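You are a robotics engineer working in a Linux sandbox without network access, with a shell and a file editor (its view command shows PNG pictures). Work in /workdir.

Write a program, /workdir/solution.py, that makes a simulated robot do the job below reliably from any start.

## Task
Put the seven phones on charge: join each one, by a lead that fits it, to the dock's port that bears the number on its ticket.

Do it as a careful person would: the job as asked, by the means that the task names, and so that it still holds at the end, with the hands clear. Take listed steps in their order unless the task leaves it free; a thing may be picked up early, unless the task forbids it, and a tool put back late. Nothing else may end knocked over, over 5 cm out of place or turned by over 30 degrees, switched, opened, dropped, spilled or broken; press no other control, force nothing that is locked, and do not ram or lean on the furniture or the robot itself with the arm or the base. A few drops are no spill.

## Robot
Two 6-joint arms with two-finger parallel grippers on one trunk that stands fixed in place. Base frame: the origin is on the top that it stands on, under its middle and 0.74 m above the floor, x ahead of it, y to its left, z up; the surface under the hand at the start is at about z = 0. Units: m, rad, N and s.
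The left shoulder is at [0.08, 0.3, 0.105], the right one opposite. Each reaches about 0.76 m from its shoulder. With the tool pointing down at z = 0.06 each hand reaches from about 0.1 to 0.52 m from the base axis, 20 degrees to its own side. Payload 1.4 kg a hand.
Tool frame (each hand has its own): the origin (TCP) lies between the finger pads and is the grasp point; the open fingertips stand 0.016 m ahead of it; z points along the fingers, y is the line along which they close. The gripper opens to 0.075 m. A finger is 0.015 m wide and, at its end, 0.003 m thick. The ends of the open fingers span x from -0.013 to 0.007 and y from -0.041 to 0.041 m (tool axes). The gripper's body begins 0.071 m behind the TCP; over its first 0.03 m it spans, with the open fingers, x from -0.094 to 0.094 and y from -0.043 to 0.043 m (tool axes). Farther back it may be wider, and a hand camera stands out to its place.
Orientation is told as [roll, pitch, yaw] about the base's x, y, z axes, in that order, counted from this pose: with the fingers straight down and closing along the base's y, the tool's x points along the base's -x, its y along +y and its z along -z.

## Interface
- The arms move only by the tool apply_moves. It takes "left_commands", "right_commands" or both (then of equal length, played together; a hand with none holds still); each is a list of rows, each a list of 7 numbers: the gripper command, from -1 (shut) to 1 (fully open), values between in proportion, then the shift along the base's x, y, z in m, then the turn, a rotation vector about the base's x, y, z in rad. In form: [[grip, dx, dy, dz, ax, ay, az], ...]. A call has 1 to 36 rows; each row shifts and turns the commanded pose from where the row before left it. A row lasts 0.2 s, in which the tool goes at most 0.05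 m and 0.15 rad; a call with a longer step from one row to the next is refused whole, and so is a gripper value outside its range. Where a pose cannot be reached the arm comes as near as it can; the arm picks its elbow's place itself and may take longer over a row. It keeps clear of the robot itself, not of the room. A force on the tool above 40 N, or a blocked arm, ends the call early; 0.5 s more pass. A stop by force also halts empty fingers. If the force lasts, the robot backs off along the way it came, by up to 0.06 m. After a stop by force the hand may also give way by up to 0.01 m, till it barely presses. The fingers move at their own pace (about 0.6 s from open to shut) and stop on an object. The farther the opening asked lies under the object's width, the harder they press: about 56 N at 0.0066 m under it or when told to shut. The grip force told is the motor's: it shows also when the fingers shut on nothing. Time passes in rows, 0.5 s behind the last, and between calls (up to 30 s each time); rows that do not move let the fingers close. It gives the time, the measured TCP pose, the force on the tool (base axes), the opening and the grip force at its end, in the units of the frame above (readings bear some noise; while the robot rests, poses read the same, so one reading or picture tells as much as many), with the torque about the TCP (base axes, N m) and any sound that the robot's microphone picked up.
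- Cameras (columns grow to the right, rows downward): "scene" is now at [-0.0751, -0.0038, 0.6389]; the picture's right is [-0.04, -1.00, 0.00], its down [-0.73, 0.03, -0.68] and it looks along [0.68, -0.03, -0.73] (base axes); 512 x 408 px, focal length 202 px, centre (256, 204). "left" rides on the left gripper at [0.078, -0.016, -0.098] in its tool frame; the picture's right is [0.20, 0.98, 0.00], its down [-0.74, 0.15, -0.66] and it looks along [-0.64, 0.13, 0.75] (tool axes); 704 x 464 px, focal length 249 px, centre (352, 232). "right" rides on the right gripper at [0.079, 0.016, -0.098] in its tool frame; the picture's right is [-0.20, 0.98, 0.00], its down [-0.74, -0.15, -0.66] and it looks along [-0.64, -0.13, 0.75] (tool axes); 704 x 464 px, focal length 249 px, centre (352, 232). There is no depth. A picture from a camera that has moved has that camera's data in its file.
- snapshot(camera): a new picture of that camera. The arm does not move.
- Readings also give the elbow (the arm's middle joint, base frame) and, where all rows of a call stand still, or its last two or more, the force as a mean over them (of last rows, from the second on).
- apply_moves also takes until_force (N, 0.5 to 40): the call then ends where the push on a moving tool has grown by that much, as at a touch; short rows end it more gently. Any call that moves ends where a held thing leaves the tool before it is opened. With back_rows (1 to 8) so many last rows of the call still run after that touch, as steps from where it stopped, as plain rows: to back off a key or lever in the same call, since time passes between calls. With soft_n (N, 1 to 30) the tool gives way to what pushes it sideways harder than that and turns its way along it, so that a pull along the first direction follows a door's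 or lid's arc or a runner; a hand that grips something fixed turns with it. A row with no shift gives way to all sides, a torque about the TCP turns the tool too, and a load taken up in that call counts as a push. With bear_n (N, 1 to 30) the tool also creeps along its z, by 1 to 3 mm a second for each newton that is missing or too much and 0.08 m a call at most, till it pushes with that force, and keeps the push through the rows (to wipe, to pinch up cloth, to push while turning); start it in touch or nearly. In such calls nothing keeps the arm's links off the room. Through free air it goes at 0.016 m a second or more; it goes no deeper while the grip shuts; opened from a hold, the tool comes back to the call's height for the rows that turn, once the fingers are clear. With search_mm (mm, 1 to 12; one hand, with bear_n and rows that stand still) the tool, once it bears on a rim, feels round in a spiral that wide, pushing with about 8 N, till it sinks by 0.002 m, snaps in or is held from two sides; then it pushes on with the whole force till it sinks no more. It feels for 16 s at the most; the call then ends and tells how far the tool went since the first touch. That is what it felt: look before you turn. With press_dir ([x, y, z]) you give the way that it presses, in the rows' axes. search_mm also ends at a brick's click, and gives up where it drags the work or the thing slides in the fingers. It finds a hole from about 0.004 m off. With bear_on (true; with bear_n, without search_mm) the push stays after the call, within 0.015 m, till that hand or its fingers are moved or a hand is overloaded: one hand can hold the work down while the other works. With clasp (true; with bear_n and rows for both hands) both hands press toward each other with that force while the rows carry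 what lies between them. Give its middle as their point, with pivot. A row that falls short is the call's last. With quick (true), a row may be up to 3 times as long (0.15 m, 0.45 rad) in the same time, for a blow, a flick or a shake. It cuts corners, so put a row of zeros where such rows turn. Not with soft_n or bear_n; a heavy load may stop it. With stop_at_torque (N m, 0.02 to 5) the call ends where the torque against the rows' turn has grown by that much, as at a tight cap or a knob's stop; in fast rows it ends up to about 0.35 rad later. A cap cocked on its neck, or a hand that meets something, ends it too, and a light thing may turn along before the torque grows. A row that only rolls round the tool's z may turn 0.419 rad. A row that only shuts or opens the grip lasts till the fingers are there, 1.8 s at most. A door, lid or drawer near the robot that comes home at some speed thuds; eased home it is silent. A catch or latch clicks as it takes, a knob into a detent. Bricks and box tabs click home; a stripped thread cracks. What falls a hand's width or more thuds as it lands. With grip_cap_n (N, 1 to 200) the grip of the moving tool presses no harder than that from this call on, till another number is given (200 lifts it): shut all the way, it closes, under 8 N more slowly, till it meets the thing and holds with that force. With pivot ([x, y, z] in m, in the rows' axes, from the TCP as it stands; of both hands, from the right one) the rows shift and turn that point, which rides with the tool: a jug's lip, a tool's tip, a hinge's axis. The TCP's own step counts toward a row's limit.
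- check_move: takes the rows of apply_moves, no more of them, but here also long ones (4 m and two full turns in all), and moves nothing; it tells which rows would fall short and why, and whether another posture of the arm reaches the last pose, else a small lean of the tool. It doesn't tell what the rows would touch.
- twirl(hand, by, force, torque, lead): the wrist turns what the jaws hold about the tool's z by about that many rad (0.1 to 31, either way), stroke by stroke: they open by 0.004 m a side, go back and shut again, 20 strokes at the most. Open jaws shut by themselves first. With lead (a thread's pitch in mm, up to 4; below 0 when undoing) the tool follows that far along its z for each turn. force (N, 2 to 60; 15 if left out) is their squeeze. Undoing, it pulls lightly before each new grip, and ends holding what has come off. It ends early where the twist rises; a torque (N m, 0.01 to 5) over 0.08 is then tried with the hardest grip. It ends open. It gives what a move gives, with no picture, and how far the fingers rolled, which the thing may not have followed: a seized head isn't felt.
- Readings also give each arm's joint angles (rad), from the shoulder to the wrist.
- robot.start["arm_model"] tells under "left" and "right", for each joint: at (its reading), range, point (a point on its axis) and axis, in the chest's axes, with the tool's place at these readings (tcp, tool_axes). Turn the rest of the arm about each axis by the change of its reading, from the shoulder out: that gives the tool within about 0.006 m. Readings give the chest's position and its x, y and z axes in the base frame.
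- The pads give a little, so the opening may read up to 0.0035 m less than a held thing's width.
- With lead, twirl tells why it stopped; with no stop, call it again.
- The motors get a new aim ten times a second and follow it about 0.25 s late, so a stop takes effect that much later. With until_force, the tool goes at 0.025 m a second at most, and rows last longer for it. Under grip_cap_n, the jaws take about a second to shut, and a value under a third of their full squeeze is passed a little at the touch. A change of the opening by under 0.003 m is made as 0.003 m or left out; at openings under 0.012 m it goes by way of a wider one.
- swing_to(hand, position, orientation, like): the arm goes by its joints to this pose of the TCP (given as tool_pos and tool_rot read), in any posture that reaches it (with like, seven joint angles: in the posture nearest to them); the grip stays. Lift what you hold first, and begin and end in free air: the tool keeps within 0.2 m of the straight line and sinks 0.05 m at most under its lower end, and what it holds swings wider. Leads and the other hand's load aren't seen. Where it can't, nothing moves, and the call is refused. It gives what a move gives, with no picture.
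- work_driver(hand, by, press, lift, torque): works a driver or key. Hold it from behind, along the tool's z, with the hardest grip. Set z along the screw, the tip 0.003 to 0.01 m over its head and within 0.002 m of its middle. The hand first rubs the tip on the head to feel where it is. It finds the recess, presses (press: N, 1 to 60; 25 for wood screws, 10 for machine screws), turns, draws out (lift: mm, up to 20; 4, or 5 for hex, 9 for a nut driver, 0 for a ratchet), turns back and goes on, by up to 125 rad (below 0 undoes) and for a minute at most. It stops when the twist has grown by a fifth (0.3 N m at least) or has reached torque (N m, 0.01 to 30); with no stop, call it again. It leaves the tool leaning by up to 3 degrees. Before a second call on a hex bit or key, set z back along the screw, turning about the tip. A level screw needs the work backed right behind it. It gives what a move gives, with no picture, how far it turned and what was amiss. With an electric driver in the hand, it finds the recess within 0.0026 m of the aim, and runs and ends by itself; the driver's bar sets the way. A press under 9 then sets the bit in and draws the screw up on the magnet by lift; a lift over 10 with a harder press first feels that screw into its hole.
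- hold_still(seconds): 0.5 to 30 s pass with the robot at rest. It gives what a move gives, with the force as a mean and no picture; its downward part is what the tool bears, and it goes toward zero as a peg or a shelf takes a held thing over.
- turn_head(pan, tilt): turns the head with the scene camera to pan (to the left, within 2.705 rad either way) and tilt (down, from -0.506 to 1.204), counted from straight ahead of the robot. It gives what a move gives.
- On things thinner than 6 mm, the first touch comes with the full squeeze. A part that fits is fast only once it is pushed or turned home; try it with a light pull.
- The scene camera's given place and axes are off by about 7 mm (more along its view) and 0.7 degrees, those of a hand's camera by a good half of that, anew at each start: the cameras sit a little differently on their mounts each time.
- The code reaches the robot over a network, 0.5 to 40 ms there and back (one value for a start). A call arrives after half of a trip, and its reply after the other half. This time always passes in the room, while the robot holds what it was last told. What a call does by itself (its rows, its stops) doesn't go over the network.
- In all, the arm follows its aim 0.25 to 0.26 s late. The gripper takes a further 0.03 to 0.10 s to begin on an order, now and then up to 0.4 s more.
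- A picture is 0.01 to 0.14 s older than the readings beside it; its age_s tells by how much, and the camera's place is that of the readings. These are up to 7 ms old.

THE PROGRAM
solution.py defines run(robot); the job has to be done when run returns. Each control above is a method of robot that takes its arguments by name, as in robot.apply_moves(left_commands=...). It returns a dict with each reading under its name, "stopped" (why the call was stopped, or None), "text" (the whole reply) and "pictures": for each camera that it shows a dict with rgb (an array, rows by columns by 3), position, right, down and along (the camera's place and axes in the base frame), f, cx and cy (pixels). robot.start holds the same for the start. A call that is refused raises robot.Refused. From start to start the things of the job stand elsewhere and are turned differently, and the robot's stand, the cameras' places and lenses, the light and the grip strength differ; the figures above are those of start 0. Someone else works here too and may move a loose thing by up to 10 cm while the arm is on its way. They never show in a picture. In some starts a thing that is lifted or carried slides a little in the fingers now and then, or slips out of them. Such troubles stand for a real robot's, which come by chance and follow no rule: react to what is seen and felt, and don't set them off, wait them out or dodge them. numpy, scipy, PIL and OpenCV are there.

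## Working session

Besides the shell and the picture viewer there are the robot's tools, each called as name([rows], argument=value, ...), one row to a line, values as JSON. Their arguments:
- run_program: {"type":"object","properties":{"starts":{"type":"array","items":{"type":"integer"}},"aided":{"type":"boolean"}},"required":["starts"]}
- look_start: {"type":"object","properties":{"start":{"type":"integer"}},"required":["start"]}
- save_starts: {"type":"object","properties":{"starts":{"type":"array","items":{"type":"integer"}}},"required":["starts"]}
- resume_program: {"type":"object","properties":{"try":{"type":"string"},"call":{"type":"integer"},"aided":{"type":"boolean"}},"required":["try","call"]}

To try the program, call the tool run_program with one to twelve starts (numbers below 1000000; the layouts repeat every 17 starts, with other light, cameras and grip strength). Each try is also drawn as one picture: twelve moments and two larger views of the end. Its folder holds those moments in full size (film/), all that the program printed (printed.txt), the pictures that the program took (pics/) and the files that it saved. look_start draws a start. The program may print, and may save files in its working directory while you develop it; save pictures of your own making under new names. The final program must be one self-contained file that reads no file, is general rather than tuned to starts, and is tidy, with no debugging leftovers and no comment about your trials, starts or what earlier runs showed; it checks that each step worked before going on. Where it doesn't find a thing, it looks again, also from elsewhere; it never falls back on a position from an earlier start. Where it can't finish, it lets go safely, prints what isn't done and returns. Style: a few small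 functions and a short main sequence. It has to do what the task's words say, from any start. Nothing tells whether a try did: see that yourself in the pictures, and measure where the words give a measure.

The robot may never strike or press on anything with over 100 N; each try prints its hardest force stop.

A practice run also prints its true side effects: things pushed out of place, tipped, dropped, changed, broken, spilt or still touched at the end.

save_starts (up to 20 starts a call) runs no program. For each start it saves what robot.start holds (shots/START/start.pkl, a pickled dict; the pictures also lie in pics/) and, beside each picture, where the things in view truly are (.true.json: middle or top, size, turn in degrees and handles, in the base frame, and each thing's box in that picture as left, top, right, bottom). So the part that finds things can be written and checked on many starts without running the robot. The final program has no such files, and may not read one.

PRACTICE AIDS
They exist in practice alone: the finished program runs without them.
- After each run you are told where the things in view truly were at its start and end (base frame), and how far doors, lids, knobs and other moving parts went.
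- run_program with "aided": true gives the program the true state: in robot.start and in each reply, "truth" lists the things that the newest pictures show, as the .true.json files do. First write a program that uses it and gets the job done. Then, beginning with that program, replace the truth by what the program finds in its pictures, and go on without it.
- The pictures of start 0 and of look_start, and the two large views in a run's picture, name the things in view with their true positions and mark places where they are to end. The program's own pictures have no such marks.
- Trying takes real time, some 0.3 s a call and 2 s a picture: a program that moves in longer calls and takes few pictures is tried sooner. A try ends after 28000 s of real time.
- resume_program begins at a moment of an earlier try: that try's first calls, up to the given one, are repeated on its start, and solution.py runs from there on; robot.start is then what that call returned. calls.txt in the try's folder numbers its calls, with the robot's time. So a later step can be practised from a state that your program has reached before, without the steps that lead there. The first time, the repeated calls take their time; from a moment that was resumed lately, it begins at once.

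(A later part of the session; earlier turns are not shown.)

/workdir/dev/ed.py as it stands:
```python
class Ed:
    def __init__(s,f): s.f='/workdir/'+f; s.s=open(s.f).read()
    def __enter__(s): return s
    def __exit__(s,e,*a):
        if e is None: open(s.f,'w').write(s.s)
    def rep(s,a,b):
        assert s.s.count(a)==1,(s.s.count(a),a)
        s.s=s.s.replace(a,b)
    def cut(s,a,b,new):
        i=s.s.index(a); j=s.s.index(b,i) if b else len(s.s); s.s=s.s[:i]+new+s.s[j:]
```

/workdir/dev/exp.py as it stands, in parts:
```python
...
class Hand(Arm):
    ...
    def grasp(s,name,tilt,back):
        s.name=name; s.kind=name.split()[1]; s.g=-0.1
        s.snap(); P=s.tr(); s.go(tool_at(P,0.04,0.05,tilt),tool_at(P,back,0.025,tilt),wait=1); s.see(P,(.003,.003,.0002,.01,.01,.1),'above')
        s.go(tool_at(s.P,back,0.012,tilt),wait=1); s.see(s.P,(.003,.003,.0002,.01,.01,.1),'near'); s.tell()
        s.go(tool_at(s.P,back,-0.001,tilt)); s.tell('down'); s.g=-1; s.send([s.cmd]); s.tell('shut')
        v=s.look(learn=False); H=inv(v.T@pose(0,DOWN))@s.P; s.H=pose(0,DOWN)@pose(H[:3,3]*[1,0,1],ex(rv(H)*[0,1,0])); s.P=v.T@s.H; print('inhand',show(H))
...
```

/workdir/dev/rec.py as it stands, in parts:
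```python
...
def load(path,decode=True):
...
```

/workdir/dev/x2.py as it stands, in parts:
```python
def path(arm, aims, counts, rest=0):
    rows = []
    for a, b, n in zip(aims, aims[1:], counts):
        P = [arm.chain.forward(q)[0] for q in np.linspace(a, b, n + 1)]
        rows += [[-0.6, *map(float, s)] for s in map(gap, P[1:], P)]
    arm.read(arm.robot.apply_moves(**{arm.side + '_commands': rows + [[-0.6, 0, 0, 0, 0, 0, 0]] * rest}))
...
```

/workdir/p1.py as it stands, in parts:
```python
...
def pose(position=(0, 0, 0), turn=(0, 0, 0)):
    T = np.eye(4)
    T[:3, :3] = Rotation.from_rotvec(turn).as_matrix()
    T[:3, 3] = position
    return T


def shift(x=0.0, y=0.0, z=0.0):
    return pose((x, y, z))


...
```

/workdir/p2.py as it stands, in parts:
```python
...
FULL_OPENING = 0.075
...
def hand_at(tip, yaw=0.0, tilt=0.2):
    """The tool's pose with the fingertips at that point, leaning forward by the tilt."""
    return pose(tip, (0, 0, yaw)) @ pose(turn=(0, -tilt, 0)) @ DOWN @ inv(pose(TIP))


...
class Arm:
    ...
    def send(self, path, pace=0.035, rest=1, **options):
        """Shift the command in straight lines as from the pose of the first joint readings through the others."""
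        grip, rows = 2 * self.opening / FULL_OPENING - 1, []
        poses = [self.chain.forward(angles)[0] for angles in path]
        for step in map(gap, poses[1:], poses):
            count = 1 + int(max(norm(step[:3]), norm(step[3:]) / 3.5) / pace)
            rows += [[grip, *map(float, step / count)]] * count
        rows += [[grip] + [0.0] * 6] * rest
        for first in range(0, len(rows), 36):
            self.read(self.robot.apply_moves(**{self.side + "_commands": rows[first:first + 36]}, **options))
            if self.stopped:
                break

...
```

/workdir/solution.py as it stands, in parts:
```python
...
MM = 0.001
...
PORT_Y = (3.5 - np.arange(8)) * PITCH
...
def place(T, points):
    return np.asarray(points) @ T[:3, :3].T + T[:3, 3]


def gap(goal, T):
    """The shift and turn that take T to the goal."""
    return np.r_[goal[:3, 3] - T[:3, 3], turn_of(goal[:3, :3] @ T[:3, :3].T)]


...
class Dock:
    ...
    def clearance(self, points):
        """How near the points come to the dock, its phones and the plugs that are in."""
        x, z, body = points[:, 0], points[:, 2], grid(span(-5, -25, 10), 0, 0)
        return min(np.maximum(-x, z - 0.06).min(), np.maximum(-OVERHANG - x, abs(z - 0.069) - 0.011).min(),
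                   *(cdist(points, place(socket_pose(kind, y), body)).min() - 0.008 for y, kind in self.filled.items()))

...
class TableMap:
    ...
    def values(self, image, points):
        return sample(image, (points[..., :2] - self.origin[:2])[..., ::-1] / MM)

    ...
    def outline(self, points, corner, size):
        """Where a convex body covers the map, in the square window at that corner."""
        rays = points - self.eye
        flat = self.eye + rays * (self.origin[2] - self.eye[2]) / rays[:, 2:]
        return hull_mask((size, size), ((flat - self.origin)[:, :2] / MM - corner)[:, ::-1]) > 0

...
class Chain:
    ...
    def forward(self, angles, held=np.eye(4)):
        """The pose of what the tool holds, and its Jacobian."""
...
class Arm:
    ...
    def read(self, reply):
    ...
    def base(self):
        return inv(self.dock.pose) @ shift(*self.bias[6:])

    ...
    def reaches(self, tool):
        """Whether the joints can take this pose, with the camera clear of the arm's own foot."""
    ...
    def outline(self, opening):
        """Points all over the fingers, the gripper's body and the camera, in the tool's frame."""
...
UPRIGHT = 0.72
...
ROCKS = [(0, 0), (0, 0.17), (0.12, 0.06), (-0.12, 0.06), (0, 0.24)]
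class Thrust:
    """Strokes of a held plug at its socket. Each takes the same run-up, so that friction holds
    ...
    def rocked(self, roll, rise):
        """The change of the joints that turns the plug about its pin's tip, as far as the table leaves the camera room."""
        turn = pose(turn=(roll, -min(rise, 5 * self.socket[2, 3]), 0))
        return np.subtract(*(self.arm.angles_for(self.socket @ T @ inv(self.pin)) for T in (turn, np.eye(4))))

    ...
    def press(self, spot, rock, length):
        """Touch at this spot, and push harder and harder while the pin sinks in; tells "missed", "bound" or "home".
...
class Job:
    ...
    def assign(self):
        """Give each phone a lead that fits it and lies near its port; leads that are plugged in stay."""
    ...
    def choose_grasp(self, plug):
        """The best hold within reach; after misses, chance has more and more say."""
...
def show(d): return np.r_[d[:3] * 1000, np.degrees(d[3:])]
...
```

```bash
cd /workdir; sed -n 520,800p p2.py; cat dev/trail.py; cat build.sh
```

```text
    def overlook(self, x, y):
        arm = self.use(self.arm_near(y))
        arm.opening = FULL_OPENING
        arm.travel(hand_at((np.clip(x, -0.23, -0.11), np.clip(y, -0.42, 0.42), TRAVEL_Z)))
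        return arm.look()

    def sweep(self, x):
        """Views all along the dock, from which the cameras also learn their places on the hands."""
        views = []
        for arm in self.arms:
            shots, arm.opening = [], FULL_OPENING
            for y in np.linspace(0.29 * arm.sign, 0.03 * arm.sign - self.dock.pose[1, 3], 4):
                self.use(arm).travel(hand_at((x, y, TRAVEL_Z)))
                shots.append(arm.snapshot())
            if arm.mount is arm.given_mount:
                arm.calibrate(shots)
            views += map(arm.locate, shots[::-1])
        return views

    def survey(self):
        """Find the dock, read its sockets and tickets and find the leads; looks again from elsewhere if need be."""
        for x in (-0.17, -0.13, -0.21):
            for arm in self.arms:
                arm.park()
            scene = View(self.robot.snapshot(camera="scene")["pictures"]["scene"], 1)
            self.dock.pose = find_dock(scene, self.dock.edges())
            views = self.sweep(x)
            correction = miscount(views, self.dock.edges())
            self.dock.pose = self.dock.pose @ inv(correction)
            note("dock", flat(self.dock.pose), correction[1, 3])  # dev
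            for view in views:
                view.camera = correction @ view.camera
            kinds = [read_socket(views, y) for y in PHONE_Y]
            self.ports = read_tickets(views, kinds) if all(kinds) else None
            note(kinds, self.ports)  # dev
            if self.ports is not None:
                self.dock.kinds = kinds
                for view in views:
                    self.take_in(view)
                return True
        return False

    def assign(self):
        """Give each phone a lead that fits it and lies near its port; leads that are plugged in stay."""
        cost = np.zeros((len(COLOURS), len(PHONE_Y)))
        for row, wide, small in zip(cost, self.wide.values(), self.small.values()):
            row -= small.roundness / small.weight * (np.array(self.dock.kinds) == "round")
            for plug, ys in ((wide, self.ports), (small, PHONE_Y)):
                if plug.seated:
                    row += 1e6 * abs(ys - plug.lane)
                elif plug.pose is not None:
                    row += (self.ports - plug.pose[1, 3]) ** 2
        for colour, phone in zip(COLOURS, linear_sum_assignment(cost)[1]):
            self.small[colour].kind = self.dock.kinds[phone]
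            self.small[colour].socket = socket_pose(self.dock.kinds[phone], PHONE_Y[phone])
            self.wide[colour].socket = socket_pose("wide", self.ports[phone])

    def spot(self, plug):
        """Look from several sides at where the plug last lay; gives how surely it is seen."""
        for other in self.loose():
            other.quality = POSSIBLE if other is plug else LIKELY
        for offset in np.roll([(-0.04, 0), (-0.04, 0.05), (-0.04, -0.05), (-0.09, 0.015)], -(plug.tries // 3), 0):
            self.take_in(view := self.overlook(*plug.pose[:2, 3] + offset))
            if plug.quality > SURE and abs(plug.pose - view.camera)[1, 3] < 0.1:
                break
        return plug.quality

    def find(self, plug):
        """Look for the plug where it last lay, and failing that all along the dock."""
        if plug.pose is not None and self.spot(plug) > LIKELY:
            return True
        note("  sweep for", plug.colour, plug.kind, plug.quality)  # dev
        plug.quality = POSSIBLE
        for view in self.sweep((-0.14, -0.22)[plug.tries % 2]):
            self.take_in(view)
        return plug.pose is not None and self.spot(plug) > POSSIBLE

    def drawback(self, plug, grasp):
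        """How poor a hold is: it should have room, spare the hanging leads and serve to plug in."""
        hand = place(grasp.hand(0), grasp.arm.outline(grasp.width + 0.011))
        bend = max((other.bent_by(hand) for other in self.plugs if other.seated), default=0)
        room = plug.room(grasp.spot[:3, 3]) - max(grasp.width, 0.012) / 2
        crowding = 2 * max(0, 5 - room / MM) + np.interp(bend, (0.6, 1.7, 2.4, 4), (0, 2, 9, 20))
        crowding += 100 * (self.dock.clearance(hand) < 3 * MM)
        oddness = 4 * (not grasp.can_insert()) + 50 * grasp.back + 3 * abs(grasp.yaw) - 2 * grasp.tilt
        return crowding + oddness + (grasp.arm is not self.arm_near((plug.pose[1, 3] + plug.lane) / 2))

    def choose_grasp(self, plug):
        """The best hold within reach; after misses, chance has more and more say."""
        length, width = KINDS[plug.kind][:2]
        grasps = []
        for arm, yaw, tilt in product(self.arms, (0, 0.4, -0.4, 0.75, -0.75, np.pi), (UPRIGHT, 0.45, 0.1)):
            back = length - (0.0055 if yaw or plug.askew else 0.003)
            grasps += [Grasp(arm, plug.pose @ shift(-back), back, width, yaw, tilt)] * (abs(yaw) != 0.75)
            grasps += [Grasp(arm, plug.cable[step], length + 0.005 * step, CABLE, yaw, tilt) for step in (4, 6, 8, 11, 14, 18)]
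        drawbacks = np.array([self.drawback(plug, grasp) for grasp in grasps])
        chance = self.random.uniform(0, 5 * min(plug.misses, 3), len(grasps))
        for index in np.argsort(drawbacks + chance)[:(drawbacks < 80).sum()]:
            grasp, hand = grasps[index], grasps[index].hand(0)
            if grasp.arm.reaches(hand) and grasp.arm.reaches(grasp.arm.raised(hand)):
                note("  drawback", drawbacks[index].round(1), "room", round(1e3 * float(plug.room(grasp.spot[:3, 3]) - grasp.width / 2)))  # dev
                return grasp
        return None

    def rank(self, plug):
        """The order of work: from left to right, a phone's end soon after its dock end. The middle leads come last,
        inner end first, so that no loose end slips under a hanging lead. Where a lead's ends have to cross far, its loop
        covers much and rolls the loose end over, which only a round plug bears; so the move that crosses them comes late.
        A plug that keeps failing waits for the rest."""
        port, phone = self.wide[plug.colour].lane, self.small[plug.colour].lane
        crossed = phone - port > PITCH
        if abs(port + phone) < 2 * PITCH:
            return plug.tries // 5, 2 + crossed, abs(plug.lane)
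        if crossed:
            return plug.tries // 5, plug.kind != "slim", -plug.lane
        return plug.tries // 5, 0, -port if plug.kind == "wide" else -min(phone, port - 0.7 * PITCH)

    def in_the_way(self, plug):
        return [other for other in self.loose()
                if other is not plug and other.pose is not None and other.moves_for[plug] < 2 and plug.would_cover(other)]

    def free_spots(self, plug, near):
        """Places for the plug to lie: bare, off the leads that hang or will hang before its turn,
        not beyond them, and not where its own lead is crossed far."""
        spots = grid(span(-80, -125, 15), span(-360, 360, 4)).reshape(-1, 2)
        ys, room = spots[:, 1], plug.room(spots[:, None] + grid(span(-20, 20, 10), 0)).min(1)
        crossed = (ys - plug.mate.middle()[1]) * {"wide": -1, "slim": 1, "round": 0}[plug.kind]
        costs = np.maximum(0, 4 - room / 0.005) + norm(spots - (-0.08, near), axis=1) / 0.06
        costs += np.interp(crossed, (0, 0.05, 0.15), (0, 0.8, 8))
        hanging = [other for other in self.plugs if other.seated or other is self.next_plug()]
        anchor = plug.mate if plug.mate in hanging else self.small[plug.colour]
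        for other in set(self.plugs) - {plug}:
            costs += 0.5 * (not other.seated) * ((ys - other.middle()[1]) * (near - other.middle()[1]) < 0)
            if other in hanging or self.rank(other) < self.rank(plug):
                costs += (1 if other in hanging else 0.3) * np.maximum(0, 7 - abs(ys - other.lane) / 0.006)
                costs += 2 * ((ys - other.lane) * (anchor.lane - other.lane) < 0)
        return spots[np.argsort(costs)[:80]]

    def lay_down(self, plug, grasp, near, on_edge):
        """Put what the hand holds on a free spot, pointing at the dock if it can; a plug on its edge is tipped over."""
        arm = grasp.arm
        yaws = np.array([1.4, 1.1, 0.8]) * -np.sign(heading(plug.pose)) if grasp.yaw > 1 else [0]
        lean = pose(turn=(0.65 * on_edge * self.random.choice((-1, 1)), 0, 0))
        hands = (shift(x + 0.015 - grasp.back, y, 0.004) @ lean @ hand_at((0, 0, 0), yaw, grasp.tilt - 0.2 * on_edge)
                 for x, y in self.free_spots(plug, near) for yaw in yaws)
        hand = next(filter(arm.reaches, hands), grasp.hand(0.004))
        note("  lay", flat(hand @ shift(z=0.016) @ DOWN), "edge" * int(on_edge))  # dev
        ferry(arm, shift(z=0.014) @ hand)
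        arm.lower(arm.tool()[2, 3] - hand[2, 3])

    def handle(self, plug, near, insert=False):
        """Pick the plug up and put it into its socket, or else on a free spot near that y."""
        grasp = self.choose_grasp(plug)
        focus(plug); note("==", plug.colour, plug.kind, "try" if insert else "park", plug.tries, flat(plug.pose), "to", flat(plug.socket), "q%.2f" % plug.quality, grasp and (grasp.arm.side, round(grasp.yaw, 1), grasp.tilt, round(grasp.back * 1000), grasp.on_body()))  # dev
        if not grasp:
            return
        arm, held = self.use(grasp.arm), pick(plug, grasp)
        firm = holds(arm, plug.kind) if grasp.on_body() else 0.4 * MM < arm.width < CABLE
        on_edge = grasp.on_body() and 5.2 * MM < arm.width < 8.6 * MM and (not firm or plug.tries > 4)
        plug.misses = 0 if firm else plug.misses + 1
        ready = insert and firm and grasp.can_insert() and arm.tip()[2] < HIGHEST_HOLD and arm.reaches(plug.socket @ inv(held))
        if ready and plug_in(arm, held, plug):
            plug.seated, self.dock.filled[plug.lane] = True, plug.kind
            note("SEATED", plug.colour, plug.kind)  # dev
        elif firm or on_edge or plug.misses > 2 or not grasp.on_body() and arm.width < CABLE:
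            self.lay_down(plug, grasp, near, on_edge)
            if arm.width > 0.4 * MM:
                plug.pose, plug.cable = pose(arm.tip() + (grasp.back, 0, 0)), []
        plug.askew = ready and not plug.askew and not plug.seated
        let_go(arm)
        if "pop" in arm.heard:
            self.find_popped(plug, grasp.spot[1, 3])

    def put_aside(self, plug):
        """Lay a plug on the nearest free spot. Taking it across its other end would twist the lead, so that goes first."""
        mate, y, mate_y = plug.mate, plug.middle()[1], plug.mate.middle()[1]
        goal = self.free_spots(plug, y)[0, 1]
        if (y - mate_y) * (goal - mate_y) < 0 and not mate.seated and mate is not self.next_plug():
            if self.spot(mate) > LIKELY:
                self.handle(mate, goal + 0.04 * np.sign(goal - y))
            self.spot(plug)
        self.handle(plug, y)

    def connect(self, plug):
        """One step toward getting the plug in: clear its lane of another plug, or try it."""
        if blockers := self.in_the_way(plug):
            if self.spot(blockers[0]) > LIKELY and blockers[0] in self.in_the_way(plug):
                self.put_aside(blockers[0])
            blockers[0].moves_for[plug] += 1
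        elif self.find(plug):
            self.assign()
            if not self.in_the_way(plug):
                self.handle(plug, np.clip(plug.lane, *plug.middle()[1] + np.array([-0.04, 0.04])), insert=True)
                plug.tries += 1
        else:
            note("==", plug.colour, plug.kind, "notfound")  # dev
            plug.tries += 1
            if plug.checks:
                self.check(plug)
        self.doubt(plug)

    def find_popped(self, plug, y):
        """Work on this plug has pulled one out: feel for the ends of its lead, then for those nearest to that y."""
        seated = [other for other in self.plugs if other.seated]
        for other in sorted(seated, key=lambda other: (other.colour != plug.colour, abs(other.lane - y)))[:6]:
            self.check(other)
            if not other.seated:
                break

    def doubt(self, plug):
        """Work on this plug may have loosened its neighbours."""
        for other in self.plugs:
            other.checked &= abs(other.lane - plug.lane) > 0.2

    def check(self, plug):
        arm = self.use(self.arm_near(plug.lane))
        focus(plug); note("== check", plug.colour, plug.kind)  # dev
        plug.seated = press_home(arm, plug)
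        let_go(arm)
        if "pop" in arm.heard:
            self.doubt(plug)
        plug.checked, plug.checks = plug.seated, plug.checks + 1
        self.dock.filled[plug.lane] = plug.kind
        if not plug.seated:
            note("MISSING")  # dev
            del self.dock.filled[plug.lane]
            plug.pose = shift(-0.08, plug.lane)

    def next_plug(self):
        return min((plug for plug in self.loose() if plug.tries < 20), default=None, key=self.rank)

    def next_check(self):
        return next((plug for plug in self.plugs if plug.seated and not plug.checked and plug.checks < 5), None)


def run(robot):
    robot = recorded(robot)  # dev
    job = Job(robot)
    if job.survey():
        job.assign()
        hook(job)  # dev
        for _ in range(MOST_STEPS):
            if not (plug := job.next_plug() or job.next_check()):
                break
            (job.check if plug.seated else job.connect)(plug)
            if G["t"] > BUDGET: break  # dev
    for y in (0.264, 0.088, -0.088, -0.264): job.overlook(-0.13, y)  # dev
    for arm in job.arms:
        arm.park()
    for plug in job.plugs:
        if not plug.checked:
            print(f"Not done: the {plug.kind} plug of the {plug.colour} lead is not {'checked' if plug.seated else 'in'}.")
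    note("END", 14 - len(job.loose()), "\n" * 3000)  # dev


import os, sys, pickle, time  # dev
sys.path.insert(0, '/workdir/dev')
from rec import Rec
np.set_printoptions(suppress=True, linewidth=220, precision=1)
G = {}
def recorded(robot):
    G['r'] = Rec(robot); G['f'] = open('views.pkl', 'wb'); G['t'] = 0; G['d'] = []
    return G['r']
def note(*a):
    if 'r' not in G: return
    print(G['r'].n, f"{G['t']:.0f}s", *[' '.join(str(x).split()).replace('[ ', '[').replace(' ]', ']') if isinstance(x, np.ndarray) else x for x in a], flush=True)
def show(d): return np.r_[d[:3] * 1000, np.degrees(d[3:])]
def flat(T): return np.rint(np.r_[T[:2, 3] * 1000, np.degrees(heading(T))]).astype(int)
def keep(arm, view):
    if 'f' in G: pickle.dump((G['r'].n, arm.side, view.angles, view.camera, arm.mount, arm.width, arm.bias), G['f']); G['f'].flush()
def focus(plug): G['plug'] = plug
def truth_of(colour, wide):
    for t in G['r'].last.get('truth') or []:
        w = t['name'].split()
        if w[-1] == 'plug' and w[0] == colour and (w[1] == 'wide') == wide:
            k = KINDS[w[1]]
            return pose(t['centre'], (0, 0, np.radians(t['yaw'] + 90))) @ pose(turn=(0, np.radians(90 - t['tilt']), 0)) @ shift((k.length - k.pin) / 2)
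def true_dock(): return shift(0.4582, np.median(G['d'] or [0]))
def off(seen):
    T = truth_of(seen.colour, seen.kind == 'wide') if 'r' in G else None
    if T is None: return ''
    if 'plug' not in G: G['d'].append(T[1, 3] - seen.pose[1, 3])
    d = inv(T) @ true_dock() @ seen.pose
    return np.r_[d[:2, 3] * 1000, np.degrees(heading(d))]
def true_gap(mouth):
    p = G['plug']; T = truth_of(p.colour, p.kind == 'wide')
    return None if T is None else show(gap(inv(true_dock()) @ T @ shift(KINDS[p.kind].pin), mouth))
def restore(robot, d, n):
    import re
    robot = recorded(robot); first = pickle.load(open(f'/workdir/runs/{d}/log.pkl', 'rb'))[2]
    for p in first['pictures'].values(): p['rgb'] = cv2.imdecode(p['png'], 1)[..., ::-1]
    robot.start = first; job = Job(robot); r = robot.hold_still(seconds=0.5)
    for arm in job.arms: arm.read(r)
    text = open(f'/workdir/runs/{d}/printed.txt').read()
    x, y, a = map(float, re.search(r'dock \[(.*?)\]', text).group(1).split()); job.dock.pose = pose((x * MM, y * MM, 0), (0, 0, 0.025 * round(np.radians(a) / 0.025)))
    job.dock.kinds = ['slim', 'slim', 'round', 'slim', 'slim', 'round', 'slim']; job.ports = PORT_Y[[1, 0, 4, 2, 6, 5, 7]]
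    G['d'] = [round((y + 10) / 100) * 0.1 - 0.0103]
    with open(f'/workdir/runs/{d}/views.pkl', 'rb') as f:
        while True:
            try: r = pickle.load(f)
            except Exception: break
            if r[0] <= n:
                arm = job.arms[r[1] == 'right']; arm.mount, arm.bias = r[4], r[6]; arm.doubt = np.diag([0.005] * 6 + [0.002] * 3) ** 2
    for arm in job.arms: arm.opening = 0 if arm.width < 0.016 else arm.width
    h = [l for l in text.split('\n') if ' held ' in l and int(l.split()[0]) <= n]
    if h:
        v = np.array(re.search(r'\[(.*?)\]', h[-1]).group(1).split(), float); G['held'] = DOWN @ pose(v[:3] * (MM, 0, MM), (0, np.radians(v[4]), 0))
    return robot, job
BUDGET = 1800
def force_now(arm): return np.array(G['F'][arm.side + '_wrist_force'])
def true_held(arm, held):
    p = G['plug']; T = truth_of(p.colour, p.kind == 'wide')
    return None if T is None else show(gap(inv(arm.tool() @ held) @ inv(true_dock()) @ T, np.eye(4)))
def extra(r):
    G['F'] = r; G['t'] = r['t']
    return [] if r['t'] == 0 else [l for l in r['text'].split('\n') if not l.startswith(('t:', 'left_', 'right_', 'chest', 'head', 'left joints', 'right joints', 'stops so'))]

def probe(t, plug):
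    y = 0.016 if plug.kind == 'wide' else 0.013
    slow = [t.at(x, y) for x in MM * np.array([-20, -6, -4, -3, -2, -1, 0, 1, 2])]
    fast = [t.at(x, y) for x in MM * np.array([-20, -3, 0, 2])]
    s = t.strain(0.012, 0, 0); out = []
    t.go(t.at(-0.02, y), t.at(-0.006, y))
    out.append(t.go(t.at(-0.026, y), t.at(-0.006, y)))
    out.append(t.go(*slow))
    out.append(t.go(slow[-1] + s))
    out.append(t.go(*fast, fast[-1] + s))
    note('  probe', plug.kind, t.arm.side, *[show(o - (0, y, 0, 0, 0, 0))[[0, 1, 2, 4]] for o in out])
    t.go(t.at(-0.026), t.at(-0.006))

def hook(job): pass
cd /workdir
if [ "$1" = final ]; then cat p1.py p2.py | grep -v '# dev$' > solution.py; else cat p1.py p2.py dev/trail.py > solution.py; fi
python -c "import solution"
```

```bash
cd /workdir; cp p2.py tmp/p2_026b.py; PYTHONPATH=dev python - <<'EOF'
from ed import Ed
with Ed('p2.py') as e:
    e.rep("""        lean = pose(turn=(0.65 * on_edge * self.random.choice((-1, 1)), 0, 0))
        hands = (shift(x + 0.015 - grasp.back, y, 0.004) @ lean @ hand_at((0, 0, 0), yaw, grasp.tilt - 0.2 * on_edge)
""", """        lean, tilt = (0.85 * (-1) ** plug.tries, 0.3) if on_edge else (0, grasp.tilt)
        hands = (pose((x + 0.015 - grasp.back, y, 0.004), (lean, 0, 0)) @ hand_at((0, 0, 0), yaw, tilt)
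""")
    e.rep("grip, rows = 2 * self.opening / FULL_OPENING - 1, []", "grip, rows = min(2 * self.opening / FULL_OPENING - 1, 1.0), []")
EOF
bash build.sh; cat tmp/dry.py; ls runs | tail -15
```

```text
"""plan-only dry run: surveyed poses from logs, ideal moves"""
import sys,re,glob; sys.path.insert(0,'dev')
from lg import *
class R: pass
for d in sys.argv[1:]:
    L=[]
    with open(f'runs/{d}/log.pkl','rb') as f:
        for _ in range(24): L.append(pickle.load(f))
    st=L[0][2]
    for p in st['pictures'].values(): p['rgb']=cv2.imdecode(p['png'],1)[...,::-1]
    R.start=st; job=Job(R); job.dock.kinds=['slim','slim','round','slim','slim','round','slim']; job.ports=PORT_Y[[1,0,4,2,6,5,7]]
    for m in re.finditer(r'saw (\w+) (\w+) \[(.*?)\] (\S+) (\S+)',open(f'runs/{d}/printed.txt').read().split(' == ')[0]):
        p=(job.wide if m.group(2)=='wide' else job.small)[m.group(1)]; x,y,a=map(float,m.group(3).split())
        if float(m.group(5))>p.quality: p.quality=float(m.group(5)); p.pose=pose((x*MM,y*MM,0),(0,0,np.radians(a)))
    for c in ('grey','yellow'): job.small[c].roundness=50; job.small[c].weight=1
    job.assign(); out=[]
    nm=lambda p:p.colour[:4]+p.kind[0].upper()
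    while p:=job.next_plug():
        if b:=job.in_the_way(p):
            b=b[0]; pts=np.vstack([place(o.pose,grid(span(5,-120,5),0,0))[:,:2] for o in job.loose() if o is not b and o.pose is not None])
            b.room=lambda q:(cdist(q.reshape(-1,2),pts).min(1)-.004).reshape(q.shape[:-1])
            s=job.free_spots(b,b.middle()[1])[0]; out.append('%s(%d>%d,%d)'%(nm(b),b.middle()[1]*1e3,s[1]*1e3,s[0]*1e3)); b.pose=shift(s[0]+.025,s[1]); b.moves_for[p]+=1
        else: p.seated=True; out.append(nm(p)[:2]+nm(p)[-1])
    print(d,*out)
025_start44
025_start47
025_start48
026_start51
026_start52
026_start53
026_start54
026_start55
026_start58
026_start60
026_start62
026_start63
026_start64
026_start65
026_start67
```

```bash
cd /workdir; cat > tmp/san.py <<'EOF'
import sys,re,glob,time; sys.path.insert(0,'dev')
from lg import *
import solution as S
class R: pass
d='026_start51'
L=[]
with open(f'runs/{d}/log.pkl','rb') as f:
    for _ in range(24): L.append(pickle.load(f))
st=L[0][2]
for p in st['pictures'].values(): p['rgb']=cv2.imdecode(p['png'],1)[...,::-1]
R.start=st; job=Job(R); job.dock.kinds=['slim','slim','round','slim','slim','round','slim']; job.ports=PORT_Y[[1,0,4,2,6,5,7]]
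job.dock.pose=shift(0.458,-0.01)
for m in re.finditer(r'saw (\w+) (\w+) \[(.*?)\] (\S+) (\S+)',open(f'runs/{d}/printed.txt').read().split(' == ')[0]):
    p=(job.wide if m.group(2)=='wide' else job.small)[m.group(1)]; x,y,a=map(float,m.group(3).split())
    if float(m.group(5))>p.quality: p.quality=float(m.group(5)); p.pose=pose((x*MM,y*MM,0),(0,0,np.radians(a)))
for c in ('grey','yellow'): job.small[c].roundness=50; job.small[c].weight=1
job.assign()
for p in job.plugs:
    if p.colour!='grey': p.seated=True; job.dock.filled[p.lane]=p.kind
p=job.wide['grey']; p.cable=[p.pose@shift(-0.026-0.005*i) for i in range(20)]; p.room=lambda q: np.full(np.shape(q)[:-1],0.02)
t=time.process_time(); g=job.choose_grasp(p); print(time.process_time()-t, g and (g.arm.side,g.back,g.yaw,g.tilt))
arm=job.arms[1]
for p in (job.wide['green'],job.small['green']):
    hand=hand_at(place(p.socket,(-0.023-.009,0,-.003)),tilt=UPRIGHT); pin=inv(hand)@p.socket
    th=Thrust(arm,pin,p.socket)
    for stopx in (0.0,0.0025,0.009):
        seq=iter([0]+[stopx]*20)
        th.go=lambda *path: np.r_[next(seq),0,0,0,0,0]
        print(stopx,[th.press(np.zeros(2),ROCKS[1],0.009)])
    for r in ROCKS:
        T=arm.base()@arm.chain.forward(th.mouth+th.rocked(*r))[0]
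        print(r, show(gap(T@pin,p.socket)), place(T,arm.outline(0.016))[:,2].min().round(4), job.dock.clearance(place(T,arm.outline(0.016))).round(4))
for s in (1,-1):
    for y in (-.3,-.1,0):
        h=pose((-0.09,y,0.004),(0.85*s,0,0))@hand_at((0,0,0),0,0.3); print(s,y,arm.reaches(h), place(h,arm.outline(0.008))[:,2].min().round(4))
EOF
python tmp/san.py
```

```text
0.5761535210000001 ('left', 0.023, 0, 0.72)
0.0 ['missed']
0.0025 ['bound']
0.009 ['home']
(0, 0) [-0.  0. -0. -0. -0. -0.] 0.0161 0.0004
(0, 0.17) [-0.   0.  -0.  -0.  -6.2 -0. ] 0.0101 0.0001
(0.12, 0.06) [-0.   0.  -0.   6.9 -3.4 -0. ] 0.0128 0.0
(-0.12, 0.06) [-0.  -0.  -0.  -6.9 -3.4  0. ] 0.0128 0.0
(0, 0.24) [-0.   0.  -0.  -0.  -6.2 -0. ] 0.0101 0.0001
0.0 ['missed']
0.0025 ['bound']
0.009 ['home']
(0, 0) [-0.  0. -0.  0. -0. -0.] 0.0588 0.0004
(0, 0.17) [-0.  -0.  -0.   0.  -9.7  0. ] 0.0417 0.0003
(0.12, 0.06) [-0.   0.  -0.   6.9 -3.4 -0. ] 0.0555 0.0
(-0.12, 0.06) [-0.  -0.  -0.  -6.9 -3.4  0. ] 0.0555 0.0
(0, 0.24) [ -0.   -0.   -0.    0.  -13.8   0. ] 0.0282 0.001
1 -0.3 True -0.0017
1 -0.1 True -0.0017
1 0 True -0.0017
-1 -0.3 True -0.0017
-1 -0.1 False -0.0017
-1 0 False -0.0017
```

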